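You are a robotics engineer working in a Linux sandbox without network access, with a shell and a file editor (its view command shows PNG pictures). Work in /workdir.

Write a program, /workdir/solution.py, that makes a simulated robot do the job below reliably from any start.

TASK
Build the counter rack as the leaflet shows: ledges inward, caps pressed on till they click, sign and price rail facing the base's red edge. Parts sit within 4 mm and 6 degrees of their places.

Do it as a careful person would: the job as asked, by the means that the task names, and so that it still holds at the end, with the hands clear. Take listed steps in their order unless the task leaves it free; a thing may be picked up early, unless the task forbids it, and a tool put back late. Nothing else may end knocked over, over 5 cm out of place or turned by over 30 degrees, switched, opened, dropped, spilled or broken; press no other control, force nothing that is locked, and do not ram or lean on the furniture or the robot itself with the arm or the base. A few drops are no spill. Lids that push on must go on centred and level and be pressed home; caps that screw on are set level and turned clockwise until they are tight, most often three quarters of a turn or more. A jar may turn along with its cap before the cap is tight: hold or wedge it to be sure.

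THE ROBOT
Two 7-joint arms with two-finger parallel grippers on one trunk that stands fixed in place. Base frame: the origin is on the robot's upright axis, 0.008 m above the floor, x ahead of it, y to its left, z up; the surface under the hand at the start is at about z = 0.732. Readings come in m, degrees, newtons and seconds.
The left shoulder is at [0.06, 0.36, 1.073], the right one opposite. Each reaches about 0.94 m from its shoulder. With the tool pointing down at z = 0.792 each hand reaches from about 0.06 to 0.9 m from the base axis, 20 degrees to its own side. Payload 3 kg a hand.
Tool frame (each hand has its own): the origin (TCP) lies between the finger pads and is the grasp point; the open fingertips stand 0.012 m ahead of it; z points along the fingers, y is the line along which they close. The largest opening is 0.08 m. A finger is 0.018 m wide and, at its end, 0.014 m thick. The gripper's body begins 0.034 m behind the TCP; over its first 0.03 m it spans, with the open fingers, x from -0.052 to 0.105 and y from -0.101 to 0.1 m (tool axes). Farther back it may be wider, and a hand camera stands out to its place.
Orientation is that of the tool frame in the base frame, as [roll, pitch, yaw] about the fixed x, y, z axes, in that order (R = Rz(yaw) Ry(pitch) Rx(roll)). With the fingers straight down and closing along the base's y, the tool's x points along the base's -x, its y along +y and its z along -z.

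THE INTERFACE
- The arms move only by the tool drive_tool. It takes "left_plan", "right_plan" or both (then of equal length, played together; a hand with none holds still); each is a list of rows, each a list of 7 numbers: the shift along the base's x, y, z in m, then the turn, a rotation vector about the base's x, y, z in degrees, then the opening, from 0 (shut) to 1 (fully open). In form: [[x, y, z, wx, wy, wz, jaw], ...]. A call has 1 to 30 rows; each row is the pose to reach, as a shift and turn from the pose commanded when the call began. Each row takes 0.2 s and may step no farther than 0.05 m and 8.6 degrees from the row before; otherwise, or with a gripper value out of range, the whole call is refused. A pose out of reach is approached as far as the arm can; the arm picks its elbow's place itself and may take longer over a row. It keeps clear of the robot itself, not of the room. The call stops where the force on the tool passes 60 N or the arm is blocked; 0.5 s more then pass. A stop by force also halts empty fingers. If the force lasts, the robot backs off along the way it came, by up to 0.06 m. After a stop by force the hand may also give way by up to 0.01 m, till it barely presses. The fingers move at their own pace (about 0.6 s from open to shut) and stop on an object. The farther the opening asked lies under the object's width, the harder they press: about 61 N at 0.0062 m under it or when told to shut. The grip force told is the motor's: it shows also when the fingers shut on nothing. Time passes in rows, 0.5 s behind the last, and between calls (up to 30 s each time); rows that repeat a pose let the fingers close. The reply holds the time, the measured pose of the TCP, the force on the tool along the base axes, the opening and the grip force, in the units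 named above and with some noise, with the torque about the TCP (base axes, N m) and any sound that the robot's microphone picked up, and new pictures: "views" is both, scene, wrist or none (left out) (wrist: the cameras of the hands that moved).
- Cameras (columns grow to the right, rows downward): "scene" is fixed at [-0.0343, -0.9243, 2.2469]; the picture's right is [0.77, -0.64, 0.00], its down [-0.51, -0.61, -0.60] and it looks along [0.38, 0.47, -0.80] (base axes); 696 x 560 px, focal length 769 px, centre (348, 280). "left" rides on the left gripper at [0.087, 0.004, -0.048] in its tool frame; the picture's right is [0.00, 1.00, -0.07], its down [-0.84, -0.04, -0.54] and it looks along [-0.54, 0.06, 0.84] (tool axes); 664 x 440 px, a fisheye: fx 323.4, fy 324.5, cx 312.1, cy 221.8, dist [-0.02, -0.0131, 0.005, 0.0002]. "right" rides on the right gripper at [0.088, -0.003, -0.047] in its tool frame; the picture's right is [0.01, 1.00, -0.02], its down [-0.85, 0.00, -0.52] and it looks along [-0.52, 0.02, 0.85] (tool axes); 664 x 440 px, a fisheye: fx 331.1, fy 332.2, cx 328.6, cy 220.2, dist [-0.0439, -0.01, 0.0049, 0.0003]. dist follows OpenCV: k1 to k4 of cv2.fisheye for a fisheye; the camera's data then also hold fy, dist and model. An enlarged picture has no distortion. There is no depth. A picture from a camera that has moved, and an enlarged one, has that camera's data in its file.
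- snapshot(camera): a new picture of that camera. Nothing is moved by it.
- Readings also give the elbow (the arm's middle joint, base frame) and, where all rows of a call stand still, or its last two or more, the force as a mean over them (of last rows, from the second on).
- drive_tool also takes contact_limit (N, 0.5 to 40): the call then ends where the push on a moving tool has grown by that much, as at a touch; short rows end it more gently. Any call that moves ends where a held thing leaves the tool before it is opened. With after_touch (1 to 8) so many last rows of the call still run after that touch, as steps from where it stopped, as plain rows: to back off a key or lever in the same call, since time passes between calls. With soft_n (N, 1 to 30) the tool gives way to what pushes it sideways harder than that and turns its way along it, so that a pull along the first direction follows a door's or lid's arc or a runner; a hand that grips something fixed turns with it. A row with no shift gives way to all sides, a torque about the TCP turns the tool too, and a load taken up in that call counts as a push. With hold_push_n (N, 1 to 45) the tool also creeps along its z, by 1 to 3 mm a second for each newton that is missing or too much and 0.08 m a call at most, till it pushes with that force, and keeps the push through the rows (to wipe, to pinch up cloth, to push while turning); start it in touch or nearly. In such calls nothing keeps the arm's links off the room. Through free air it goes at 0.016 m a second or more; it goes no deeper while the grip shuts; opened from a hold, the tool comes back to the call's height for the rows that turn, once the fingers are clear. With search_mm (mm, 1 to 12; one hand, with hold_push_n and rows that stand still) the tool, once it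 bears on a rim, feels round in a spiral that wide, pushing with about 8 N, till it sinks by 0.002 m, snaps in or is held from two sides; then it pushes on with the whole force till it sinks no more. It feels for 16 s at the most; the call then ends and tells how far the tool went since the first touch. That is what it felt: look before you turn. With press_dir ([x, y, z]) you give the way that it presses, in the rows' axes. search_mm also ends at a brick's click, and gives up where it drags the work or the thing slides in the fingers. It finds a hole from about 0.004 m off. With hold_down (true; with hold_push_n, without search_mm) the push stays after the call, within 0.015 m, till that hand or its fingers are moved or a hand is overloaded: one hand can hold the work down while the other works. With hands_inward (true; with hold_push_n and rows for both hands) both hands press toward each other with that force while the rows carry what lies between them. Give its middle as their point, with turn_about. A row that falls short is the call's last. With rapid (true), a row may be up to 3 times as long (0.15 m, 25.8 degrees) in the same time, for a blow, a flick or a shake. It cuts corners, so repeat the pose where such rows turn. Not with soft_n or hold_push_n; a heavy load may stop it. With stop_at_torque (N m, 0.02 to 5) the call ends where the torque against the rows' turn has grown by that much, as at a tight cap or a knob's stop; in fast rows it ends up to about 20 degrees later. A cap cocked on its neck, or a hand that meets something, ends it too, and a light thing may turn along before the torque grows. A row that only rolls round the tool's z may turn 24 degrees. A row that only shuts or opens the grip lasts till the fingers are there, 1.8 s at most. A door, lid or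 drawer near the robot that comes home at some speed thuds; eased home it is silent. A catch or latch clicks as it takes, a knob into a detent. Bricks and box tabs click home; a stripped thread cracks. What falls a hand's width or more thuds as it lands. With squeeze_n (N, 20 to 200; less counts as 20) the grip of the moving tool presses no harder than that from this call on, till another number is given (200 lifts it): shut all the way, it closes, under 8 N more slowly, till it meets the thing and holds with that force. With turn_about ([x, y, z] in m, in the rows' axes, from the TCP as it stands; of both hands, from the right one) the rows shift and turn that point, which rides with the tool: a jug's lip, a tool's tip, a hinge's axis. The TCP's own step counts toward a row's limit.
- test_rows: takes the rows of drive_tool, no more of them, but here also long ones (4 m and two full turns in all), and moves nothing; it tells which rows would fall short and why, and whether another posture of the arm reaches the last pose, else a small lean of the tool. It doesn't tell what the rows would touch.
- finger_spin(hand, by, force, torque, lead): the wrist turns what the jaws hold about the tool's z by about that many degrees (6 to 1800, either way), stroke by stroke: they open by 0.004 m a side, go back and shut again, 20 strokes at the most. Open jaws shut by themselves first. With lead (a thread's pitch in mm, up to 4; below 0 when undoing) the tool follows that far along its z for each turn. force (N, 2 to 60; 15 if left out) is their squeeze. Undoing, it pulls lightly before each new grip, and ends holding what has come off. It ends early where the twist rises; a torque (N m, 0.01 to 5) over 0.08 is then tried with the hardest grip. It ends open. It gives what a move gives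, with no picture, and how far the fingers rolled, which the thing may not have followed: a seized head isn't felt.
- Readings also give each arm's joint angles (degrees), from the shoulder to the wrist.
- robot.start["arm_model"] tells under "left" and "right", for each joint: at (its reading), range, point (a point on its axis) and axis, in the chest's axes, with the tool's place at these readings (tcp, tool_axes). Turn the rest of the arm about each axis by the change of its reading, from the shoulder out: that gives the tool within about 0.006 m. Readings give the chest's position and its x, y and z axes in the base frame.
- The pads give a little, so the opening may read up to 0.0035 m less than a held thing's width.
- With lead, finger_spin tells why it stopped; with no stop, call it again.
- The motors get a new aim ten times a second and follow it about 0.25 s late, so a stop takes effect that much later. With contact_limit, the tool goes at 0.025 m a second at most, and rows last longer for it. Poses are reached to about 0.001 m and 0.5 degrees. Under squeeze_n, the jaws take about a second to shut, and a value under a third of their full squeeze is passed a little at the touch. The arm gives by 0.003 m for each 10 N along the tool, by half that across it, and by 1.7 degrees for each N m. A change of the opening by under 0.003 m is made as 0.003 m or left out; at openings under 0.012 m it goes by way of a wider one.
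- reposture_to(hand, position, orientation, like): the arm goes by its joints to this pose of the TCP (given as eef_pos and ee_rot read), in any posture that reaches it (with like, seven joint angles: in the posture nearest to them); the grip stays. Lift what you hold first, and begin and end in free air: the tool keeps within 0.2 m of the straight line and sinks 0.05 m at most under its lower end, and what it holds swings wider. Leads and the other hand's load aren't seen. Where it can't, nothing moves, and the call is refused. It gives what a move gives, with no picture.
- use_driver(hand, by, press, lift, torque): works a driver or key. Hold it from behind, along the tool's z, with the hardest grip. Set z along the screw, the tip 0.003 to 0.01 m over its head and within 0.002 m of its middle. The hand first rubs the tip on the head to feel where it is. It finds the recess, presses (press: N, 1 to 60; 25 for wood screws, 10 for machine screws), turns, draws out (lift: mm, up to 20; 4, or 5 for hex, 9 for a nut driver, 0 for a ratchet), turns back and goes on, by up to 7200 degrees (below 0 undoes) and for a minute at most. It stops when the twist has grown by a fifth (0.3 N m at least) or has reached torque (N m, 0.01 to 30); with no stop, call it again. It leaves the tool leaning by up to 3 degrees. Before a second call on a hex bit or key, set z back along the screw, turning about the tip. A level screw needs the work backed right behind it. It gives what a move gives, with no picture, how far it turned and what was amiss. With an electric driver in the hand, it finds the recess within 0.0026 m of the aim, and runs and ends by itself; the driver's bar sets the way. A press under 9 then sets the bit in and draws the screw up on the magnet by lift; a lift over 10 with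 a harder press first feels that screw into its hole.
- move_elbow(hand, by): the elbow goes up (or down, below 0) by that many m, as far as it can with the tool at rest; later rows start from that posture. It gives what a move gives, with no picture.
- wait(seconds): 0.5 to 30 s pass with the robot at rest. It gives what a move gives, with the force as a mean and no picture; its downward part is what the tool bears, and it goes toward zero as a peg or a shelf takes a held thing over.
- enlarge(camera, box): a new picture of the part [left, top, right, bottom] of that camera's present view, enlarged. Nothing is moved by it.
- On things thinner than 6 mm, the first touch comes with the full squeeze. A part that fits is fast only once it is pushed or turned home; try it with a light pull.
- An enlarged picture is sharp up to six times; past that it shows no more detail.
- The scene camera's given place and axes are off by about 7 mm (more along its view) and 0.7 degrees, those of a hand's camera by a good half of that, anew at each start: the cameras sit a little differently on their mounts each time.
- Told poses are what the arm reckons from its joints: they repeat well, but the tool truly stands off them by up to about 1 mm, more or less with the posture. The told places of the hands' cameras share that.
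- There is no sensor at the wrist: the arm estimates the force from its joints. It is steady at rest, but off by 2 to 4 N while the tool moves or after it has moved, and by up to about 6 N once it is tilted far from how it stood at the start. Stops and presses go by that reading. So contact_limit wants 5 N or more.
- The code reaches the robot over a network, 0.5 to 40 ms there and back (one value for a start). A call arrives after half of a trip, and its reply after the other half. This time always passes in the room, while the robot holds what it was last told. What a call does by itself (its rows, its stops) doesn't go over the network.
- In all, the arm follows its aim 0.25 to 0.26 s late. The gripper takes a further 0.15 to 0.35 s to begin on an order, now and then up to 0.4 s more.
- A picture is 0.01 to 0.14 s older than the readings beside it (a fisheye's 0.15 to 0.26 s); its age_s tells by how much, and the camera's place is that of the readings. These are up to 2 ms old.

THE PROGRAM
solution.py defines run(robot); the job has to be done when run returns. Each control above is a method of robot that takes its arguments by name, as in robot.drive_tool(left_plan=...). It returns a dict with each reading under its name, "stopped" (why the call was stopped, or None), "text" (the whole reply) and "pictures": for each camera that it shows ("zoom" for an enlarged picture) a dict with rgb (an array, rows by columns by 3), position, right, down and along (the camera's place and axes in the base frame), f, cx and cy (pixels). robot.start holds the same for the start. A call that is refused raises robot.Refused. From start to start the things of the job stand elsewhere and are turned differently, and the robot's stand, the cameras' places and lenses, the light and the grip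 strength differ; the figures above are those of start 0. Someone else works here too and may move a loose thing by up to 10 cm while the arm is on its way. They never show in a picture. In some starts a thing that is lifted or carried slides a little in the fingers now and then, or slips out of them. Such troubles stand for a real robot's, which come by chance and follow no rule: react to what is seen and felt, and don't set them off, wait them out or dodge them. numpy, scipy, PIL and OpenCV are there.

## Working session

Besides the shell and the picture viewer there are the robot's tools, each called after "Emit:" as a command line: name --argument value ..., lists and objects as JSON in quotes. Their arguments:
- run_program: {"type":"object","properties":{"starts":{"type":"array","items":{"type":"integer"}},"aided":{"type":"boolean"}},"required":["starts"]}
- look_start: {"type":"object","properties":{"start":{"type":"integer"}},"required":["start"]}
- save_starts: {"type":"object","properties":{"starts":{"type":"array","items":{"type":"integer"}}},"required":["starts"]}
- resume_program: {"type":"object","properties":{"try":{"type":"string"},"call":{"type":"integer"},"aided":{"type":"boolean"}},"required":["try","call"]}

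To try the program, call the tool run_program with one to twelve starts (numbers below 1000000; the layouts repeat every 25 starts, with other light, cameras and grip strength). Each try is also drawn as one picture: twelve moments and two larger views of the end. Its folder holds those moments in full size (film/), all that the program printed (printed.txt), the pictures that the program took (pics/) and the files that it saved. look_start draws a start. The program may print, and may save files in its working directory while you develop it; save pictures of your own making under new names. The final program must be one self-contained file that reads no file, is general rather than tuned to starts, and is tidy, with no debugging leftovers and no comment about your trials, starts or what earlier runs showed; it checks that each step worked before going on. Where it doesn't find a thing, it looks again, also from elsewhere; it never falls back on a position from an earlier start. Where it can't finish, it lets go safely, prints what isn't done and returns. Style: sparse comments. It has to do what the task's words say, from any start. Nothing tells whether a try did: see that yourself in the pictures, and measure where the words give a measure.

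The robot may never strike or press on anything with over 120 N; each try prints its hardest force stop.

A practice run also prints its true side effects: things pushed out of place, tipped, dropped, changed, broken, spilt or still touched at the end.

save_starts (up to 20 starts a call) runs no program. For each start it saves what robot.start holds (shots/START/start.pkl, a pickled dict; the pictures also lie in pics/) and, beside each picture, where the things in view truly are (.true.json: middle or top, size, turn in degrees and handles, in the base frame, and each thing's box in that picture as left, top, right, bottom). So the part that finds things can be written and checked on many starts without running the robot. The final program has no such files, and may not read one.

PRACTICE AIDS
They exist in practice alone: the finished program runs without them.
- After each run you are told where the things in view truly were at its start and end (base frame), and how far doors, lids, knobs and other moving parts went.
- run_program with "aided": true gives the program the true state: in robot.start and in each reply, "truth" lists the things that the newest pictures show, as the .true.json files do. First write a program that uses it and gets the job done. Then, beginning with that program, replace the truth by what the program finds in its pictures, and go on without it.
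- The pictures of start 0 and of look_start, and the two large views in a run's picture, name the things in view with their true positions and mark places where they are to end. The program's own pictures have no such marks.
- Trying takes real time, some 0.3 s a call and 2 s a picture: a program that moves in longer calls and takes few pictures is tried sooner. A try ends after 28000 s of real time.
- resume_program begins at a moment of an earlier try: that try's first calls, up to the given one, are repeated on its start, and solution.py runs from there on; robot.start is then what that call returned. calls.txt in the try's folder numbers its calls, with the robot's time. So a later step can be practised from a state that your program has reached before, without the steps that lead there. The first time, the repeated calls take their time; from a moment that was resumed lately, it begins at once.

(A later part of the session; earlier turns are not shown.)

```bash
cd /workdir && sed -n 1080,1340p solution.py; echo ......; sed -n 1650,2052p solution.py | cut -c1-130 | head -c 16000
```

```text
DOWN = pose(np.diag([-1.0, 1.0, -1.0]))
Posture = namedtuple("Posture", "elbow wrist spare_reach roll bend spin forearm")


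def tool_pose(at, yaw=0.0, pitch=0.0, roll=0.0):
    """Fingers down and the camera toward the robot at zero; pitch lifts the camera's side."""
    return upright(*at, yaw) @ DOWN @ turn(EY, pitch) @ turn(EX, roll)


def lean_and_yaw(T):
    axis = np.cross(-EZ, T[:3, 2])
    lean = unit(axis) * np.arctan2(np.linalg.norm(axis), -T[2, 2])
    return lean, yaw_of(twist([0, 0, 0, *-lean]) @ T @ DOWN)


def fingers(tool, width):
    return [Thing(FINGER, tool @ turn(EZ, side) @ shift(y=width / 2)) for side in (0, 180)]


def hand_parts(tool, width):
    return [Thing(HAND, tool), *fingers(tool, width)]


def drive_arms(robot, plans, **options):
    """Plays each arm's poses as rows; returns why the arms stopped short, or None."""
    for row in range(0, max(map(len, plans.values())), 30):
        parts = {arm: poses[row:row + 30] for arm, poses in plans.items()}
        reply = robot.drive_tool(**{f"{arm.hand}_plan": arm.rows(part) for arm, part in parts.items()}, **options)
        stopped = reply["stopped"] or next(iter(re.findall("out of reach|leant on something", reply["text"])), None)
        for arm, part in parts.items():
            arm.read(reply)
            arm.aim = arm.pose if stopped else part[-1]
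            arm.check_hold()
        if stopped:
            return stopped
    return None


class Arm:
    def __init__(self, robot, hand):
        self.robot, self.hand = robot, hand
        start = robot.start
        model = start["arm_model"][hand]
        chest = pose(np.transpose(start["chest axes"]), start["chest position"])
        self.points, self.axes = apply(chest, model["point"]), np.array(model["axis"]) @ chest[:3, :3].T
        self.rest, self.spin_range = np.array(model["at"]), model["range"][6]
        self.mount, self.offsets, self.misses, self.balks = np.eye(4), np.zeros(7), [], 0
        self.held, self.grip, self.heard, self.lookout = None, np.eye(4), "", None
        self.read(start)
        self.aim, self.jaw = self.pose, self.width
        self.shoulder, elbow, wrist = self.points[[0, 3, 5]]
        self.upper, self.fore = np.linalg.norm(elbow - self.shoulder), np.linalg.norm(wrist - elbow)
        self.droop = np.arccos(abs(unit(wrist - elbow) @ self.axes[4]))
        wrist = apply(inv(self.pose), wrist)
        self.crank, self.neck = np.hypot(*wrist[:2]), -wrist[2]
        self.sense = np.sign(self.axes[6] @ self.pose[:3, 2])
        self.side = np.sign(self.shoulder[1])
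        self.lens, self.gains = View(start["pictures"][hand]), np.ones(3)
        self.bracket = inv(self.pose) @ self.lens.told

    def read(self, reply):
        def own(name):
            return np.array(reply[f"{self.hand}_{name}"], float)

        told = pose(Rotation.from_euler("xyz", own("ee_rot"), degrees=True).as_matrix(), own("eef_pos"))
        self.force, self.width = own("contact_force"), float(own("gripper_width"))
        T, self.screws = np.eye(4), np.zeros((7, 6))
        for k, angle in enumerate(own("joint angles") - self.rest):
            axis = T[:3, :3] @ self.axes[k]
            self.screws[k] = *np.cross(apply(T, self.points[k]), axis), *axis
            T = T @ pose(at=self.points[k]) @ turn(self.axes[k], angle) @ pose(at=-self.points[k])
        self.told, self.reply = told, reply
        self.heard += reply["text"]
        if self.held:
            self.held.pose = self.pose @ self.grip

    def check_hold(self):
        if self.held and self.width < MM:
            thing, self.held = self.held, None
            thing.lost = True
            raise Trouble(f"a {thing.kind.name} slipped out of the fingers")

    @property
    def pose(self):
        return twist(self.offsets @ self.screws) @ self.told

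    @property
    def camera(self):
        return self.bracket @ self.mount

    def posture(self, poses):
        """How the arm stands for each pose, with the elbow up."""
        poses = np.reshape(poses, (-1, 4, 4))
        z = poses[:, :3, 2]
        flange = poses[:, :3, 3] - self.neck * z
        forearm, bend = unit(unit(flange - self.shoulder) - 0.5 * EZ), 180
        for _ in range(4):
            back = -unit(forearm - (forearm * z).sum(1, keepdims=True) * z)
            wrist = flange + self.crank * back
            span = np.linalg.norm(wrist - self.shoulder, axis=1, keepdims=True)
            out = (wrist - self.shoulder) / span
            up = unit(EZ - out[:, 2:] * out)
            rise = np.arccos(np.clip((self.fore ** 2 + span ** 2 - self.upper ** 2) / (2 * self.fore * span), -1, 1))
            elbow = wrist - self.fore * (np.cos(rise) * out - np.sin(rise) * up)
            forearm = np.cos(rise + self.droop) * out - np.sin(rise + self.droop) * up
            bend = np.minimum(bend, np.degrees(np.arctan2(-(forearm * back).sum(1), (forearm * z).sum(1))))
        x = poses[:, :3, 0]
        spin = self.sense * np.degrees(np.arctan2((np.cross(back, x) * z).sum(1), (back * x).sum(1)))
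        roll = np.degrees(np.arccos(np.clip((np.cross(z, back) * np.cross(up, out)).sum(1), -1, 1)))
        middle, spare = np.mean(self.spin_range), self.upper + self.fore - span[:, 0]
        return Posture(elbow, wrist, spare, roll, bend, middle + wrap(spin - middle), forearm)

    def strain(self, poses):
        """0 for a comfortable pose, 1 at the limit of what the arm can do."""
        _, _, spare, roll, bend, spin, _ = self.posture(poses)
        room = np.minimum(spin - self.spin_range[0], self.spin_range[1] - spin)
        return np.max([0 * spare, (0.04 - spare) / 0.034, (spare - 0.38) / 0.06, (roll - 100) / 35,
                       (28 - bend) / 22, (bend - 120) / 35, (28 - room) / 20], axis=0)

    def between(self, A, B, step, angle, eased=False):
        """Poses from A (left out) to B, turning the way round that the last joint allows."""
        (lean_a, yaw_a), (lean_b, yaw_b) = lean_and_yaw(A), lean_and_yaw(B)
        spun = -self.sense * np.diff(self.posture([A, B]).spin)[0]
        yaw = spun + wrap(yaw_b - yaw_a - spun)
        turned = abs(yaw) + np.degrees(np.linalg.norm(lean_b - lean_a))
        n = max(1, int(np.ceil(max(apart(A, B)[0] / step, turned / angle))))
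        far = apart(A, B)[0] > 5 * MM or turned > 2
        paces = [0.3, 0.7] + [1] * (n - 2) + [0.6, 0.25] if eased and far else [1] * n
        return [twist([*(A[:3, 3] + k * (B - A)[:3, 3]), *(lean_a + k * (lean_b - lean_a))])
                @ turn(EZ, yaw_a + k * yaw) @ DOWN for k in np.cumsum(paces) / sum(paces)]

    def limbs(self, tool):
        _, (wrist,), *_, (forearm,) = self.posture(tool)
        hinge = unit(np.cross(tool[:3, 2], wrist - tool[:3, 3]))
        return [Thing(kind, pose(np.column_stack([np.cross(hinge, z), -self.side * hinge, z]), wrist))
                for kind, z in ((WRIST, tool[:3, 2]), (FOREARM, -forearm))]

    @property
    def parts(self):
        return hand_parts(self.pose, self.width) + self.limbs(self.pose)

    def rows(self, poses):
        return np.array([[*(T - self.aim)[:3, 3], *np.degrees(rotvec(T[:3, :3] @ self.aim[:3, :3].T)),
                          np.clip(self.jaw / 0.08, 0, 1)] for T in poses]).tolist()

    def drive(self, poses, **options):
        return drive_arms(self.robot, {self: poses}, **options)

    def go(self, *goals, step=0.035):
        legs = [(A, B) for A, B in zip((self.aim, *goals), goals) if not np.allclose(A, B)]
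        stopped = self.drive([T for A, B in legs for T in self.between(A, B, step, 7.5, eased=True)])
        if stopped and np.any(np.greater(apart(self.pose, goals[-1]), (2 * MM, 1))):
            raise Trouble(f"the {self.hand} arm stopped on its way ({stopped})")

    def swing(self, goal):
        """Goes a long way in stages, and brings the elbow back up where it has sagged."""
        for stage in self.between(self.aim, goal, 0.25, 130):
            self.go(stage)
            if np.linalg.norm(self.posture(self.pose).elbow - self.reply[f"{self.hand}_elbow"]) > 0.035:
                self.read(self.robot.move_elbow(hand=self.hand, by=0.3))
                self.check_hold()

    def reaches(self, goal, step=4 * MM, force=8):
        """Feels its way to the goal; False if a touch ends the move short of it."""
        touched = self.drive(self.between(self.aim, goal, step, 2), contact_limit=force)
        return not touched or apart(self.pose, goal)[0] < 2.5 * MM

    def trim(self, within=0.6 * MM):
        """Takes out what the tool, or the far corners of what it holds, stand off their aim."""
        goal = self.aim
        points = self.held.moved(self.grip).corners if self.held else box(0.03, 0.03, 0.0)
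        for _ in range(3):
            miss = (np.abs(apply(goal, points) - apply(self.pose, points)) * (1, 1, 0.4)).max()
            if miss < within:
                break
            gain = 1.0 if miss > 1.5 * MM else 0.55
            turned = rotvec(goal[:3, :3] @ self.pose[:3, :3].T)
            step = twist(gain * np.append((goal - self.pose)[:3, 3], turned))
            if self.drive([pose(step[:3, :3] @ self.aim[:3, :3], self.aim[:3, 3] + step[:3, 3])]):
                return
        self.aim = goal

    def set_jaw(self, width, **options):
        self.jaw = width
        return self.drive([self.aim], **options)

    def open_wide(self):
        if not self.held and self.jaw < 0.08:
            self.set_jaw(0.08)

    @contextlib.contextmanager
    def attempt(self, tool):
        """Remembers the pose if what is tried there fails, so that the next plan differs."""
        try:
            yield
        except Trouble:
            self.misses.append(tool)
            self.balks += 1
            raise

    def take_hold(self, thing, grasp):
        off = inv(self.pose) @ thing.pose @ grasp.tool
        self.held, self.balks = thing, 0
        self.grip = twist(np.append(off[:3, 3], rotvec(off[:3, :3])) * (1, 0, 1, 0, 1, 0)) @ grasp.grip

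    def pinches(self, thing):
        """Whether a thing in that pose would lie against both pads."""
        x, y, z = apply(inv(self.pose), thing.world(thing.kind.skin)).T
        y = y[(np.abs(x) < 11 * MM) & (np.abs(z - 3.5 * MM) < 10 * MM)]
        return len(y) > 0 and np.allclose((-y.min(), y.max()), self.width / 2, atol=4 * MM)

    def let_go(self):
        self.held = None
        self.set_jaw(opening(max(self.width, 5 * MM)))

    @property
    def hold(self):
        return Grasp(inv(self.grip), self.grip, self.width, 0)

    @property
    def heard_click(self):
        return bool(re.search("heard:.*(snap|click)", self.heard))

    def stands_at(self, T):
        return T is not None and np.all(np.less(apart(self.aim, T), (0.01, 3)))

    def rest_for(self, seconds=0.5):
        self.read(self.robot.wait(seconds=seconds))
        self.check_hold()

    def viewpoint(self, target, distance, yaw=0.0, pitch=0.0, roll=0.0):
        """Tool pose from which the camera looks at the target."""
        T = tool_pose((0, 0, 0), yaw, pitch, roll)
        return pose(at=target - apply(T @ self.camera, distance * EZ)) @ T

    def look(self, points=None, size=380, margin=15):
        """An enlarged picture round the points, or of the middle of the camera's view."""
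        lens = self.lens
        lens.told = self.pose @ self.bracket
        lens.correct(self.mount)
        low, high = lens.c - size / 2, lens.c + size / 2
        if points is not None:
            uv = np.clip(lens.project(points), lens.c - 235, lens.c + 235)
            low, high = uv.min(0) - margin, uv.max(0) + margin
            grow = np.maximum(max(110, *(high - low) / 2) - (high - low), 0) / 2
            low, high = low - grow, high + grow
        low, high = np.clip(low, 0, lens.size - 40), np.clip(high, 40, lens.size)
        reply = self.robot.enlarge(camera=self.hand, box=[int(k) for k in (*low, *high)])
        self.heard += reply["text"]
        view = View(reply["pictures"]["zoom"], self.hand, self.pose, self.width, self.screws)
        view.rgb = cv2.transform(view.rgb, np.diag(self.gains))
        view.correct(self.mount, self.offsets)
        return view


# ---------------------------------------------------------------- planning

AMPLE = 25 * MM
MISSED = 3  # what a miss adds to the cost of a grasp
FUTILE = 4  # so many misses, and something else is tried
......
            cost += station.crowding(k) if cost < best[0] else 0
        if cost < best[0]:
            best = cost, grasps[k]
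    return best


# ---------------------------------------------------------------- the rack

SIDES = ("right", "rear", "left", "front")


class Seat:
    """A part's place in the rack. The way in is given as (outward, upward) in mm, and ends where it is let go."""

    def __init__(self, name, kind, place, steps):
        self.name, self.kind, self.place, self.steps = name, kind, place, steps
        self.thing, self.tilt = None, 0.0

    def way(self, symmetry):
        return [self.place() @ shift(0, -out * MM, up * MM) @ symmetry for out, up in self.steps]

    def nearest(self, thing):
        return min((self.place() @ symmetry for symmetry in self.kind.symmetries), key=lambda T: apart(T, thing.pose)[1])

    def holds(self, thing):
        place = thing.moved(self.nearest(thing))
        return np.linalg.norm(thing.centre - place.centre) < 3.5 * MM and apart(thing.pose, place.pose)[1] < 6


class Rack:
    """The leaflet's steps, each a list of seats that are filled from one kind of part."""

    def __init__(self, base):
        self.base, fill = base, functools.partial
        way = [(0, 60), (0, 36), (0, 0)]
        self.posts = [Seat(f"post {k + 1}", POST, fill(base.frame, 70 * i, 115 * j, 12, 90 * k), way)
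                      for k, (i, j) in enumerate(CORNERS)]
        self.steps = [self.posts]
        # Between the short sides' posts the hand gets only just deep enough to start a beam in its pockets.
        shy = np.interp(base.scale, (0.97, 1.02), (8, 11))
        for tier, height in zip(("lower", "upper"), TIERS):
            beams = []
            for k, side in enumerate(SIDES):
                kind, out, drop = (LONG, -32, 0) if k % 2 else (SHORT, 35, shy)
                way = [(out, 150), (out, 23), (0, 23), (0, drop)] if tier == "lower" else [(0, 65), (0, 42), (0, 0)]
                beams.append(Seat(f"{tier} {side} beam", kind, fill(self.beam_place, k, height), way))
            way = [(0, up) for up in ((150, 130, 108, 18, 0) if tier == "lower" else (60, 39, 0))]
            self.steps += [beams[0::2], beams[1::2], [Seat(f"{tier} board", BOARD, fill(self.board_place, height), way)]]
        way = [(0, 45), (0, 19), (0, 0)]
        self.carriers, (self.top_board,) = self.steps[-2:]
        self.steps += [[Seat(f"cap {k + 1}", CAP, fill(self.place_on, post, 166), [(0, 45), (0, 14), (0, 0)])
                        for k, post in enumerate(self.posts)],
                       [Seat("sign", SIGN, fill(self.place_on, beams[1], 11.6, 180), way)],
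                       [Seat("price rail", RAIL, fill(self.place_on, beams[3], 11.6), way)]]
        self.seats = sum(self.steps, [])
        self.sign = self.seats[-2]

    @staticmethod
    def place_on(seat, height, yaw=0):
        return seat.thing.frame(z=height, yaw=yaw)

    def beam_place(self, k, height):
        a, b = (self.place_on(self.posts[n % 4], height + 20)[:3, 3] for n in (k, k + 1))
        return upright(*(a + b)[:2] / 2, self.base.frame(z=12 + height)[2, 3], np.degrees(np.arctan2(*(b - a)[1::-1])))

    def board_place(self, height):
        rear, front = (self.beam_place(k, height + 3) for k in (1, 3))
        return upright(*(rear + front)[:3, 3] / 2, yaw_of(rear) + wrap(yaw_of(front) - yaw_of(rear), 180) / 2)

    @property
    def things(self):
        return [self.base, *(seat.thing for seat in self.seats if seat.thing)]

    @property
    def corners(self):
        return np.concatenate([thing.corners for thing in self.things])

    def open_seats(self):
        """The empty seats of the first step that is not complete."""
        return next(filter(None, ([seat for seat in step if not seat.thing] for step in self.steps)), [])

    def bears_nothing(self, seat):
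        """Whether no later step rests on the seat's part."""
        step = next(k for k, step in enumerate(self.steps) if seat in step)
        return seat.kind in (CAP, SIGN) or not any(later.thing for later in sum(self.steps[step + 1:], []))

    def track(self, views, others, slack=3 * MM):
        """Fits the rack as one body; returns how well the views bear it out."""
        frame = self.things[:5]
        motion = fit_together(views, frame, np.array([1, 1, 0, 0, 0, 0.5]) * slack / MM, others, slack, self.base.pose)
        for thing in self.things[5:]:
            thing.pose = motion @ thing.pose
        return support(views, frame, others)

    def register(self, view, others):
        """Corrects the aim of a distant camera by the rack that it shows."""
        copies = [thing.moved(thing.pose) for thing in self.things]
        others = [other for other in others if other not in self.things] + copies[5:]
        view.pose = inv(fit_together([view], copies[:5], (0, 0, 0, 0.2, 0.2, 0), others, 3 * MM, view.pose)) @ view.pose

    def take_up_play(self, views, others):
        """Fits how the posts lean in their sockets and the top beams in their pockets."""
        for seat in self.posts:
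            if seat.thing:
                fit_pose(views, seat.thing, (0, 0, 0, 0.2, 0.2, 0.4), others, 2 * MM, seat.thing.frame(z=15))
        # The board on their ledges tips the beams inward as far as the pockets allow.
        for seat in self.carriers if self.top_board.thing else []:
            seat.thing.pose = seat.place() @ shift(z=5 * MM) @ turn(EX, -3.5) @ shift(z=-5 * MM)
            fit_pose(views, seat.thing, (0.5, 0.5, 0, 0, 0, 0.1), others, 2 * MM)


def finished_rack(base):
    rack = Rack(base)
    for seat in rack.seats:
        seat.thing = Thing(seat.kind, seat.place(), base.scale)
    return rack


# ---------------------------------------------------------------- moving about and keeping stock

# Where a hand looks (x, y to its own side, height over the bench), from how far, and its yaw and pitch.
SURVEY = ((0.72, 0.52, 0, 0.45, 0, 10), (0.80, 0.47, 0.13, 0.38, 30, 0), (0.82, 0.38, 0.13, 0.38, 0, -3),
          (0.80, 0.33, 0.13, 0.38, -35, -3), (0.70, 0.22, 0, 0.48, 0, 20), (0.74, -0.02, 0, 0.45, -20, 3),
          (0.62, 0.10, 0, 0.34, -90, 25), (0.60, 0.22, 0, 0.36, -170, 25), (0.66, 0.32, 0, 0.42, -90, 0),
          (0.62, 0.34, 0, 0.36, 70, 15))
STOCK = ((POST, 4, 12), (LONG, 4, 0), (SHORT, 4, 0), (BOARD, 2, 0), (CAP, 4, 0), (RAIL, 1, 18), (SIGN, 1, 18))
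IN_REACH = (0.43, -0.85), (1.02, 0.75)
CLEAR = 0.55


def clearness(thing):
    """The support from which a loose thing counts as seen; less for one that has been doubted wrongly."""
    return (CLEAR if thing.kind in (BASE, BOARD) else 0.72) - thing.credit


def rocked(thing, by):
    """A copy of the thing and, if it sits on its channel, copies tipped either way."""
    ridge = thing.frame(z=13)
    leans = (0, -by, by) if thing.kind in (SIGN, RAIL) and tilt_of(thing.pose) < 12 else [0]
    return [thing.moved(ridge @ turn(EX, lean) @ inv(ridge) @ thing.pose) for lean in leans]


def misturned(thing):
    """If the thing is a post, copies with the pockets on its other faces."""
    return [thing.turned(EZ, yaw) for yaw in QUARTERS[1:] if thing.kind is POST]


class Cell:
    """The two arms, and what is known of the things on the bench."""

    def __init__(self, robot):
        self.robot, self.arms = robot, [Arm(robot, hand) for hand in HANDS]
        self.bench, self.scale = Bench(0.74, [(-1, 0, 0)]), 1.0
        self.stock, self.rack, self.palette = [], None, None
        self.sweeps = itertools.cycle(((0, 0), (-0.02, 12), (0.01, -12)))

    @property
    def things(self):
        return [thing for thing in self.stock if not thing.lost]

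    @property
    def lost(self):
        return [thing for thing in self.stock if thing.lost]

    @property
    def loose(self):
        return [thing for thing in self.besides(*self.rack.things, *(arm.held for arm in self.arms)) if thing.kind.tint]

    def besides(self, *things):
        return [thing for thing in self.things if thing not in things]

    def riders(self, thing):
        return self.rack.things if thing is self.rack.base else [thing]

    def relocate(self, thing, place):
        motion = place @ inv(thing.pose)
        for rider in self.riders(thing):
            rider.pose = motion @ rider.pose

    def other(self, arm):
        return self.arms[arm is self.arms[0]]

    def nearer_arm(self, point):
        return min(self.arms, key=lambda arm: np.linalg.norm(arm.shoulder - point) - bool(arm.held))

    def room(self, *without, parts=()):
        return Room([*self.besides(*without, *(arm.held for arm in self.arms)), *parts], self.bench)

    def follow(self, arm, goal, parts=()):
        distance, angle = apart(arm.aim, arm.pose)
        if distance > 2 * MM or angle > 1:
            arm.aim = arm.pose
        way = self.room(parts=[*parts, *self.other(arm).parts]).route(arm, arm.aim, goal)
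        if way is None:
            raise Trouble(f"the {arm.hand} arm has no clear way")
        for corner in way:
            arm.swing(corner)

    def travel(self, arm, goal):
        other = self.other(arm)
        if other.jaw and not other.stands_at(other.lookout):
            self.park(other)
        self.follow(arm, goal)

    def park(self, arm):
        home = tool_pose((0.38, arm.side * 0.55, 1.1))
        if not arm.stands_at(home):
            self.follow(arm, home)

    def is_free(self, room, arm, tool):
        return min(room.finger_gap(tool, 0.08), room.arm_gap(arm, tool)) >= AMPLE

    def watch(self, arm, points):
        """Pictures of the points on the rack, from the hand itself and from the other one, which looks from aside."""
        other = self.other(arm)
        if not other.stands_at(other.lookout):
            target, room = self.rack.base.frame(z=160)[:3, 3], self.room(parts=arm.parts)
            poses = [other.viewpoint(target, distance, -other.side * yaw, pitch)
                     for yaw in (45, 55, 65, 75) for pitch in (-25, -15, -5) for distance in (0.52, 0.58)]
            other.lookout = next((T for T in poses if other.strain(T) < 0.6 and self.is_free(room, other, T)), poses[-1])
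            self.follow(other, other.lookout)
            other.open_wide()
        return self.look_together(arm, points)

    def look_together(self, arm, points):
        arm.rest_for()
        other = self.other(arm)
        other.read(arm.reply)
        near, far = arm.look(points), other.look(points)
        near.blockers, far.blockers = other.parts, arm.parts
        return [near, far]

    def glance(self, arm, points=None):
        arm.rest_for()
        return arm.look(points)

    def inspect(self, points, count, distance, parts=()):
        """Pictures of the points from several sides, as far as there are free places to look from."""
        target, room, views = (points.min(0) + points.max(0)) / 2, self.room(parts=parts), []
        arm = self.nearer_arm(target)
        self.park(self.other(arm))
        poses = np.array([arm.viewpoint(target, distance * far, yaw, pitch)
                          for far in (1, 1.25, 1.6) for yaw in range(0, 360, 20) for pitch in (-15, 0, 15)])
        eyes = (poses @ arm.camera)[:, :3, 3] - target
        strain = arm.strain(poses)
        cost = np.where(strain < 0.7, strain / 3 + np.linalg.norm(eyes, axis=1) / distance - unit(eyes)[:, 2], np.inf)
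        while len(views) < count and cost.min() < np.inf:
            spins = arm.posture(poses).spin - arm.posture(arm.aim).spin
            k = np.argmin(cost + np.abs(spins) / 250 + 2 * np.linalg.norm((poses - arm.aim)[:, :3, 3], axis=1))
            cost[k] = np.inf
            if self.is_free(room, arm, poses[k]):
                self.follow(arm, poses[k], parts)
                arm.open_wide()
                views.append(self.glance(arm, points))
                views[-1].blockers = [arm.held.moved(arm.held.pose)] if arm.held else []
                cost += 3 * ramp(unit(eyes) @ unit(eyes[k]), 0.78, 1)
        return views

    def sweep(self):
        """Pictures of the whole bench, from other places each time."""
        views, (back, turned) = [], next(self.sweeps)
        for arm in self.arms:
            self.park(self.other(arm))
            for x, y, z, distance, yaw, pitch in SURVEY:
                target = np.array([x + back, arm.side * y, self.bench.level + z])
                goal = arm.viewpoint(target, distance, arm.side * yaw + turned, pitch)
                if arm.strain(goal) < 1 and self.is_free(self.room(), arm, goal):
                    self.follow(arm, goal)
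                    arm.open_wide()
                    views.append(self.glance(arm))
        return views

    def survey(self):
        for arm in self.arms:
            arm.gains = arm.gains * white_balance(arm.look())
        views, calibration = self.sweep(), Calibration(self.bench.level)
        calibration.improve(views, Chart(*IN_REACH, 1.4 * MM), 24, 1.5 * MM)
        chart = Chart(*IN_REACH, 2 * MM)
        bases = locate(chart, views, BASE, 0.98, calibration.level, least=0.2)
        if not bases:
            raise Trouble("the base is not in sight")
        base = bases[0]
        size_up(views, base, calibration.level)
        boards = locate(chart, views, BOARD, base.scale, calibration.level, 2, bases)
        calibration.improve(views, Chart(*IN_REACH, 0.8 * MM), 5, 0.2 * MM, bases + boards)
        for arm in self.arms:
            arm.mount, arm.offsets = calibration.errors(arm.hand)
        size_up(views, base, calibration.level)
        level, self.scale, self.rack = calibration.level, base.scale, Rack(base)
        self.stock = [base, find_leaflet(views, base)]
        for kind, count, height in STOCK:
            found = locate(chart, views, kind, self.scale, level + height * MM * self.scale, count, self.things)
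            if not found:
                raise Trouble(f"no {kind.name} is in sight")
            self.stock += found
            for _ in range(count - len(found)):
                self.stock.append(found[0].moved(found[0].pose))
                self.stock[-1].lost = True
            if kind is POST:
                middle = np.mean([post.pose[:2, 3] for post in found], axis=0)
                self.stock.append(Thing(POST_STAND, upright(*middle, level, yaw_of(found[0].pose)), self.scale))
            if height:
                self.stock += [Thing(POST_CUP if kind is POST else SIGN_STAND, t.pose, self.scale) for t in found]
        for thing in self.loose:
            thing.lost = support(best_views(views, thing, self.things), [thing], self.things) < clearness(thing)
        self.bench = find_bench(views, level, self.loose)
        posts = [thing for thing in self.loose if thing.kind is POST]
        close = self.inspect(np.concatenate([post.corners for post in posts]), 2, 0.3)
        for post in posts * 2:
            self.confirm(close, post)
        clear = {thing.kind for thing in self.things}
        self.palette = Palette(views, self.things + [thing for thing in self.lost if thing.kind not in clear], self.bench)

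    def confirm(self, views, thing):
        """Refits a loose thing, also which way round it stands; False if the views don't show it there or close by."""
        others = self.besides(thing)
        guesses = [thing.turned(EZ, yaw) for yaw in {POST: QUARTERS, LONG: (0, 180), SHORT: (0, 180)}.get(thing.kind, [0])]
        worth, best = best_fit(views, guesses, (2, 2, 0, 0, 0, 2), others, 3 * MM, favour=0.15)
        if worth < (0.8 if views[1:] else 0.87):
            grid = list(itertools.product(np.linspace(-14, 14, 5), np.linspace(-14, 14, 9), [0]))
            jogged = [tipped.moved(pose(at=move * MM) @ tipped.pose) for guess in guesses for tipped in rocked(guess, 5)
                      for move in apply(turn(EZ, yaw_of(thing.pose)), grid)]
            new_worth, new = best_fit(views, jogged, others=others, slack=5 * MM)
            taken = any(overlap(new, twin) for twin in others if twin.kind is new.kind)
            if new_worth > max(worth + 0.1, 
```

```bash
cd /workdir; md5sum solution.py
```

```text
738d7db28c96a45b5e31c889626617ab  solution.py
```

Emit:
run_program --starts '[357,358,359,360,361,362,363]'

```text
start 357: the program ran to its end; ended at 2675 s after 1399 calls; force stops 0; side effects: none; picture: runs/060_start357/film.png
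truly, at the start (base frame, m): shelf board middle [0.694, 0.421, 0.761], turned -24.0 degrees; yellow header sign middle [0.916, 0.283, 0.793], turned -83.0 degrees; green price rail middle [0.868, 0.277, 0.774], turned -83.0 degrees; shelf board middle [0.678, 0.199, 0.761], turned 3.0 degrees; counter rack base middle [0.785, -0.031, 0.764], turned -82.0 degrees; long beam middle [0.614, 0.006, 0.755], turned -92.0 degrees; long beam middle [0.568, -0.047, 0.755], turned -91.0 degrees; short beam middle [0.796, -0.203, 0.755], turned 17.0 degrees; short beam middle [0.794, -0.253, 0.755], turned 2.0 degrees; short beam middle [0.782, -0.295, 0.755], turned -1.0 degrees; long beam middle [0.643, -0.311, 0.755], turned -80.0 degrees; long beam middle [0.579, -0.281, 0.755], turned -92.0 degrees; short beam middle [0.821, -0.359, 0.755], turned 2.0 degrees; rack post middle [0.79, -0.413, 0.839], turned 125.0 degrees; rack post middle [0.747, -0.443, 0.839], turned 35.0 degrees; rack post middle [0.832, -0.455, 0.839], turned 30.0 degrees
truly, at the end (base frame, m): shelf board middle [0.659, -0.03, 0.821], turned -83.0 degrees; yellow header sign middle [0.916, 0.283, 0.793], turned -83.0 degrees; green price rail middle [0.868, 0.277, 0.774], turned -83.0 degrees; shelf board middle [0.678, 0.199, 0.761], turned 3.0 degrees; counter rack base middle [0.658, -0.03, 0.764], turned -83.0 degrees; long beam middle [0.721, -0.023, 0.813], turned 97.0 degrees; long beam middle [0.597, -0.038, 0.813], turned -83.0 degrees; short beam middle [0.645, 0.075, 0.813], turned -173.0 degrees; short beam middle [0.632, 0.12, 0.751], turned -175.0 degrees; short beam middle [0.672, -0.135, 0.813], turned 7.0 degrees; long beam middle [0.643, -0.311, 0.755], turned -80.0 degrees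; long beam middle [0.579, -0.281, 0.755], turned -92.0 degrees; short beam middle [0.646, 0.075, 0.9], turned -173.0 degrees; rack post middle [0.708, 0.083, 0.839], turned -173.0 degrees; rack post middle [0.61, -0.144, 0.839], turned 7.0 degrees; rack post middle [0.735, -0.128, 0.839], turned 97.0 degrees
Setback: the lower left beam may not sit right
Setback: the lower left beam does not sit right
Setback: no hand can take a short beam
Setback: no hand can take a short beam
Setback: no hand can take a short beam
Setback: no hand can take a short beam
Setback: no hand can take a short beam
Setback: no hand can take a short beam
Setback: no hand can take a short beam
Setback: no hand can take a short beam
Setback: no hand can take a short beam
Setback: no hand can take a short beam
Setback: no hand can take a short beam
Setback: no hand can take a short beam
Setback: no hand can take a short beam
Setback: no hand can take a short beam
Setback: no hand can take a short beam
Not done: upper right beam, upper rear beam, upper front beam, upper board, cap 1, cap 2, cap 3, cap 4, sign, price rail

start 358: the program ran to its end; ended at 1331 s after 935 calls; force stops 0; side effects: none; picture: runs/060_start358/film.png
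truly, at the start (base frame, m): shelf board middle [0.687, 0.369, 0.754], turned 15.0 degrees; yellow header sign middle [0.909, 0.225, 0.786], turned 91.0 degrees; green price rail middle [0.862, 0.224, 0.767], turned 91.0 degrees; shelf board middle [0.659, 0.194, 0.754], turned 0.0 degrees; counter rack base middle [0.782, -0.029, 0.758], turned -94.0 degrees; long beam middle [0.648, -0.057, 0.749], turned -94.0 degrees; long beam middle [0.568, -0.065, 0.749], turned -88.0 degrees; short beam middle [0.747, -0.185, 0.749], turned 0.0 degrees; short beam middle [0.773, -0.245, 0.749], turned 2.0 degrees; short beam middle [0.76, -0.324, 0.749], turned -12.0 degrees; long beam middle [0.623, -0.331, 0.749], turned -100.0 degrees; long beam middle [0.569, -0.344, 0.749], turned -98.0 degrees; short beam middle [0.888, -0.309, 0.749], turned 1.0 degrees; rack post middle [0.815, -0.445, 0.831], turned 71.0 degrees; rack post middle [0.767, -0.428, 0.831], turned -19.0 degrees; rack post middle [0.805, -0.501, 0.831], turned -15.0 degrees
truly, at the end (base frame, m): shelf board middle [0.659, -0.031, 0.898], turned 86.0 degrees; yellow header sign middle [0.723, -0.036, 0.922], turned -94.0 degrees; green price rail middle [0.595, -0.025, 0.903], turned -95.0 degrees; shelf board middle [0.659, -0.031, 0.813], turned 86.0 degrees; counter rack base middle [0.659, -0.03, 0.758], turned -94.0 degrees; long beam middle [0.72, -0.035, 0.89], turned 86.0 degrees; long beam middle [0.599, -0.026, 0.89], turned -94.0 degrees; short beam middle [0.667, 0.072, 0.89], turned 176.0 degrees; short beam middle [0.667, 0.072, 0.806], turned 176.0 degrees; short beam middle [0.652, -0.133, 0.806], turned -4.0 degrees; long beam middle [0.599, -0.026, 0.805], turned -94.0 degrees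; long beam middle [0.72, -0.034, 0.805], turned 86.0 degrees; short beam middle [0.652, -0.133, 0.89], turned -4.0 degrees; rack post middle [0.607, 0.077, 0.831], turned -94.0 degrees; rack post middle [0.591, -0.129, 0.831], turned -4.0 degrees; rack post middle [0.713, -0.138, 0.831], turned 86.0 degrees
The rack is built.

start 359: the program ran to its end; ended at 1491 s after 1023 calls; force stops 0; side effects: none; picture: runs/060_start359/film.png
truly, at the start (base frame, m): shelf board middle [0.677, 0.39, 0.757], turned 4.0 degrees; yellow header sign middle [0.914, 0.327, 0.791], turned -89.0 degrees; green price rail middle [0.863, 0.326, 0.771], turned 91.0 degrees; shelf board middle [0.692, 0.226, 0.757], turned -3.0 degrees; counter rack base middle [0.753, -0.01, 0.761], turned -90.0 degrees; long beam middle [0.614, -0.017, 0.752], turned -99.0 degrees; long beam middle [0.571, -0.031, 0.752], turned -95.0 degrees; short beam middle [0.806, -0.182, 0.752], turned -4.0 degrees; short beam middle [0.799, -0.232, 0.752], turned -5.0 degrees; short beam middle [0.818, -0.283, 0.752], turned 0.0 degrees; long beam middle [0.658, -0.333, 0.752], turned -87.0 degrees; long beam middle [0.603, -0.248, 0.752], turned -107.0 degrees; short beam middle [0.824, -0.325, 0.752], turned -8.0 degrees; rack post middle [0.819, -0.386, 0.84], turned 127.0 degrees; rack post middle [0.775, -0.42, 0.84], turned 37.0 degrees; rack post middle [0.864, -0.429, 0.84], turned 37.0 degrees
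truly, at the end (base frame, m): shelf board middle [0.649, -0.009, 0.821], turned 90.0 degrees; yellow header sign middle [0.719, -0.009, 0.938], turned -90.0 degrees; green price rail middle [0.581, -0.009, 0.918], turned -90.0 degrees; shelf board middle [0.65, -0.009, 0.913], turned -90.0 degrees; counter rack base middle [0.65, -0.009, 0.761], turned -90.0 degrees; long beam middle [0.585, -0.008, 0.812], turned -90.0 degrees; long beam middle [0.716, -0.01, 0.812], turned 90.0 degrees; short beam middle [0.65, -0.12, 0.813], turned 0.0 degrees; short beam middle [0.65, -0.12, 0.904], turned 0.0 degrees; short beam middle [0.65, 0.103, 0.813], turned 180.0 degrees; long beam middle [0.716, -0.009, 0.904], turned 90.0 degrees; long beam middle [0.585, -0.009, 0.904], turned -90.0 degrees; short beam middle [0.651, 0.102, 0.904], turned 180.0 degrees; rack post middle [0.716, -0.121, 0.84], turned 90.0 degrees; rack post middle [0.584, 0.104, 0.84], turned -90.0 degrees; rack post middle [0.717, 0.103, 0.84], turned 180.0 degrees
The rack is built.

start 360: the program ran to its end; ended at 1415 s after 979 calls; force stops 0; side effects: none; picture: runs/060_start360/film.png
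truly, at the start (base frame, m): shelf board middle [0.735, 0.407, 0.754], turned -20.0 degrees; yellow header sign middle [0.942, 0.259, 0.786], turned -122.0 degrees; green price rail middle [0.901, 0.285, 0.767], turned -122.0 degrees; shelf board middle [0.701, 0.227, 0.754], turned -1.0 degrees; counter rack base middle [0.756, -0.037, 0.757], turned -83.0 degrees; long beam middle [0.612, -0.009, 0.748], turned -91.0 degrees; long beam middle [0.569, -0.045, 0.748], turned -92.0 degrees; short beam middle [0.805, -0.194, 0.748], turned 2.0 degrees; short beam middle [0.797, -0.226, 0.748], turned 2.0 degrees; short beam middle [0.779, -0.281, 0.748], turned 15.0 degrees; long beam middle [0.64, -0.281, 0.748], turned -100.0 degrees; long beam middle [0.564, -0.336, 0.748], turned -89.0 degrees; short beam middle [0.837, -0.318, 0.748], turned 5.0 degrees; rack post middle [0.817, -0.386, 0.832], turned 90.0 degrees; rack post middle [0.764, -0.386, 0.832], turned 0.0 degrees; rack post middle [0.826, -0.444, 0.832], turned 0.0 degrees
truly, at the end (base frame, m): shelf board middle [0.65, -0.016, 0.814], turned -83.0 degrees; yellow header sign middle [0.715, -0.008, 0.925], turned -83.0 degrees; green price rail middle [0.584, -0.024, 0.906], turned -83.0 degrees; shelf board middle [0.649, -0.016, 0.901], turned 97.0 degrees; counter rack base middle [0.649, -0.016, 0.757], turned -83.0 degrees; long beam middle [0.588, -0.023, 0.806], turned -83.0 degrees; long beam middle [0.711, -0.008, 0.806], turned 97.0 degrees; short beam middle [0.636, 0.089, 0.806], turned -173.0 degrees; short beam middle [0.663, -0.12, 0.893], turned 7.0 degrees; short beam middle [0.663, -0.12, 0.806], turned 7.0 degrees; long beam middle [0.589, -0.024, 0.893], turned -83.0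 degrees; long beam middle [0.711, -0.008, 0.893], turned 97.0 degrees; short beam middle [0.636, 0.088, 0.893], turned -173.0 degrees; rack post middle [0.699, 0.098, 0.832], turned -173.0 degrees; rack post middle [0.726, -0.113, 0.832], turned 97.0 degrees; rack post middle [0.574, 0.082, 0.832], turned -83.0 degrees
Setback: a long beam is not where it was
The rack is built.

start 361: the program ran to its end; ended at 1504 s after 1074 calls; force stops 0; side effects: none; picture: runs/060_start361/film.png
truly, at the start (base frame, m): shelf board middle [0.718, 0.4, 0.765], turned -42.0 degrees; yellow header sign middle [0.931, 0.237, 0.799], turned 108.0 degrees; green price rail middle [0.883, 0.221, 0.779], turned 108.0 degrees; shelf board middle [0.672, 0.209, 0.765], turned -8.0 degrees; counter rack base middle [0.767, -0.049, 0.769], turned -87.0 degrees; long beam middle [0.613, -0.114, 0.76], turned -103.0 degrees; long beam middle [0.574, 0.006, 0.76], turned -85.0 degrees; short beam middle [0.783, -0.226, 0.76], turned 10.0 degrees; short beam middle [0.772, -0.287, 0.76], turned -11.0 degrees; short beam middle [0.767, -0.331, 0.76], turned 3.0 degrees; long beam middle [0.587, -0.369, 0.76], turned -95.0 degrees; long beam middle [0.534, -0.336, 0.76], turned -101.0 degrees; short beam middle [0.791, -0.368, 0.76], turned 2.0 degrees; rack post middle [0.845, -0.427, 0.847], turned 106.0 degrees; rack post middle [0.793, -0.442, 0.847], turned 16.0 degrees; rack post middle [0.872, -0.483, 0.847], turned 16.0 degrees
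truly, at the end (base frame, m): shelf board middle [0.649, -0.051, 0.829], turned -87.0 degrees; yellow header sign middle [0.718, -0.046, 0.945], turned -87.0 degrees; green price rail middle [0.581, -0.055, 0.925], turned -87.0 degrees; shelf board middle [0.649, -0.051, 0.92], turned -87.0 degrees; counter rack base middle [0.65, -0.051, 0.769], turned -87.0 degrees; long beam middle [0.585, -0.055, 0.911], turned -87.0 degrees; long beam middle [0.585, -0.055, 0.82], turned -87.0 degrees; short beam middle [0.657, -0.161, 0.82], turned 3.0 degrees; short beam middle [0.644, 0.059, 0.82], turned -177.0 degrees; short beam middle [0.644, 0.059, 0.911], turned -177.0 degrees; long beam middle [0.715, -0.048, 0.82], turned 93.0 degrees; long beam middle [0.715, -0.047, 0.911], turned 93.0 degrees; short beam middle [0.657, -0.161, 0.911], turned 3.0 degrees; rack post middle [0.709, 0.064, 0.847], turned -177.0 degrees; rack post middle [0.591, -0.166, 0.847], turned 3.0 degrees; rack post middle [0.722, -0.158, 0.847], turned 93.0 degrees
Setback: the cap 3 jams
The rack is built.

start 362: the program ran to its end; ended at 1437 s after 979 calls; force stops 0; side effects: none; picture: runs/060_start362/film.png
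truly, at the start (base frame, m): shelf board middle [0.696, 0.385, 0.756], turned -9.0 degrees; yellow header sign middle [0.903, 0.268, 0.789], turned -94.0 degrees; green price rail middle [0.854, 0.272, 0.769], turned -94.0 degrees; shelf board middle [0.684, 0.225, 0.756], turned -4.0 degrees; counter rack base middle [0.76, -0.014, 0.759], turned -81.0 degrees; long beam middle [0.628, -0.05, 0.75], turned -90.0 degrees; long beam middle [0.587, -0.004, 0.75], turned -89.0 degrees; short beam middle [0.778, -0.187, 0.75], turned 10.0 degrees; short beam middle [0.812, -0.254, 0.75], turned 7.0 degrees; short beam middle [0.826, -0.288, 0.75], turned 5.0 degrees; long beam middle [0.627, -0.325, 0.75], turned -81.0 degrees; long beam middle [0.57, -0.347, 0.75], turned -87.0 degrees; short beam middle [0.815, -0.343, 0.75], turned 13.0 degrees; rack post middle [0.92, -0.372, 0.836], turned 101.0 degrees; rack post middle [0.869, -0.384, 0.836], turned 14.0 degrees; rack post middle [0.944, -0.427, 0.836], turned 14.0 degrees
truly, at the end (base frame, m): shelf board middle [0.659, -0.03, 0.906], turned -81.0 degrees; yellow header sign middle [0.725, -0.02, 0.931], turned -81.0 degrees; green price rail middle [0.592, -0.041, 0.911], turned -81.0 degrees; shelf board middle [0.658, -0.03, 0.817], turned -81.0 degrees; counter rack base middle [0.659, -0.03, 0.759], turned -81.0 degrees; long beam middle [0.721, -0.02, 0.898], turned 99.0 degrees; long beam middle [0.597, -0.04, 0.809], turned -81.0 degrees; short beam middle [0.643, 0.076, 0.809], turned -171.0 degrees; short beam middle [0.676, -0.136, 0.898], turned 9.0 degrees; short beam middle [0.676, -0.136, 0.809], turned 9.0 degrees; long beam middle [0.597, -0.039, 0.898], turned -81.0 degrees; long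 beam middle [0.721, -0.02, 0.809], turned 99.0 degrees; short beam middle [0.643, 0.076, 0.898], turned -171.0 degrees; rack post middle [0.706, 0.087, 0.835], turned -171.0 degrees; rack post middle [0.612, -0.146, 0.835], turned 9.0 degrees; rack post middle [0.738, -0.127, 0.836], turned 99.0 degrees
The rack is built.

start 363: the program ran to its end; ended at 1608 s after 1103 calls; force stops 0; side effects: none; picture: runs/060_start363/film.png
truly, at the start (base frame, m): shelf board middle [0.666, 0.407, 0.764], turned -2.0 degrees; yellow header sign middle [0.887, 0.263, 0.796], turned 95.0 degrees; green price rail middle [0.84, 0.259, 0.777], turned -85.0 degrees; shelf board middle [0.654, 0.226, 0.764], turned -19.0 degrees; counter rack base middle [0.746, -0.04, 0.768], turned -95.0 degrees; long beam middle [0.637, 0.001, 0.759], turned -95.0 degrees; long beam middle [0.557, 0.01, 0.759], turned -89.0 degrees; short beam middle [0.775, -0.216, 0.759], turned 9.0 degrees; short beam middle [0.813, -0.254, 0.759], turned -1.0 degrees; short beam middle [0.807, -0.288, 0.759], turned -1.0 degrees; long beam middle [0.609, -0.343, 0.759], turned -93.0 degrees; long beam middle [0.559, -0.255, 0.759], turned -101.0 degrees; short beam middle [0.833, -0.34, 0.759], turned -8.0 degrees; rack post middle [0.838, -0.446, 0.84], turned 89.0 degrees; rack post middle [0.787, -0.445, 0.84], turned -1.0 degrees; rack post middle [0.846, -0.502, 0.84], turned -1.0 degrees
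truly, at the end (base frame, m): shelf board middle [0.655, -0.024, 0.907], turned -95.0 degrees; yellow header sign middle [0.717, -0.032, 0.93], turned -95.0 degrees; green price rail middle [0.591, -0.019, 0.911], turned -95.0 degrees; shelf board middle [0.655, -0.025, 0.823], turned -95.0 degrees; counter rack base middle [0.654, -0.025, 0.768], turned -95.0 degrees; long beam middle [0.714, -0.029, 0.899], turned 85.0 degrees; long beam middle [0.714, -0.031, 0.815], turned 85.0 degrees; short beam middle [0.664, 0.076, 0.899], turned 175.0 degrees; short beam middle [0.646, -0.126, 0.899], turned -5.0 degrees; short beam middle [0.663, 0.076, 0.815], turned 175.0 degrees; long beam middle [0.595, -0.019, 0.815], turned -95.0 degrees; long beam middle [0.595, -0.02, 0.899], turned -95.0 degrees; short beam middle [0.646, -0.126, 0.815], turned -5.0 degrees; rack post middle [0.724, 0.072, 0.84], turned 175.0 degrees; rack post middle [0.604, 0.082, 0.84], turned -95.0 degrees; rack post middle [0.706, -0.132, 0.84], turned 85.0 degrees
Setback: a post slipped out of the fingers
Setback: a price rail stands otherwise than it seemed
Setback: a sign stands otherwise than it seemed
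The rack is built.
```

```bash
cd /workdir; ls runs/060_start357; ls runs/060_start357/pics | wc -l; ls runs/060_start357/pics | sed -n '1,8p'; ls runs/060_start357/pics | grep png | awk 'NR>60 && NR<130' | tr '\n' ' '; ls runs/060_start357/film
```

```text
calls.txt
film
film.png
pics
printed.txt
solution.py
638
000_left.json
000_left.png
000_right.json
000_right.png
000_scene.json
000_scene.png
001_zoom.json
001_zoom.png
1147_zoom.png 1150_zoom.png 1153_zoom.png 1157_zoom.png 1163_zoom.png 1166_zoom.png 1170_zoom.png 1174_zoom.png 1178_zoom.png 1182_zoom.png 1185_zoom.png 1188_zoom.png 1191_zoom.png 1195_zoom.png 1198_zoom.png 119_zoom.png 1201_zoom.png 1204_zoom.png 1207_zoom.png 1212_zoom.png 1215_zoom.png 1219_zoom.png 1222_zoom.png 1230_zoom.png 1233_zoom.png 1236_zoom.png 1240_zoom.png 1243_zoom.png 1246_zoom.png 1250_zoom.png 125_zoom.png 1261_zoom.png 1264_zoom.png 1270_zoom.png 1273_zoom.png 1280_zoom.png 1283_zoom.png 1286_zoom.png 1290_zoom.png 1293_zoom.png 1296_zoom.png 1300_zoom.png 1311_zoom.png 1314_zoom.png 1319_zoom.png 1322_zoom.png 1328_zoom.png 1331_zoom.png 1335_zoom.png 1339_zoom.png 1342_zoom.png 1345_zoom.png 1349_zoom.png 1359_zoom.png 1362_zoom.png 1367_zoom.png 1370_zoom.png 1376_zoom.png 1379_zoom.png 1382_zoom.png 1386_zoom.png 1390_zoom.png 1393_zoom.png 1397_zoom.png 1407_zoom.png 140_zoom.png 1410_zoom.png 1416_zoom.png 1420_zoom.png 00_0s.png
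01_46s.png
02_155s.png
03_244s.png
04_379s.png
05_584s.png
06_902s.png
07_1114s.png
08_1377s.png
09_1697s.png
10_2365s.png
11_2675s.png
```

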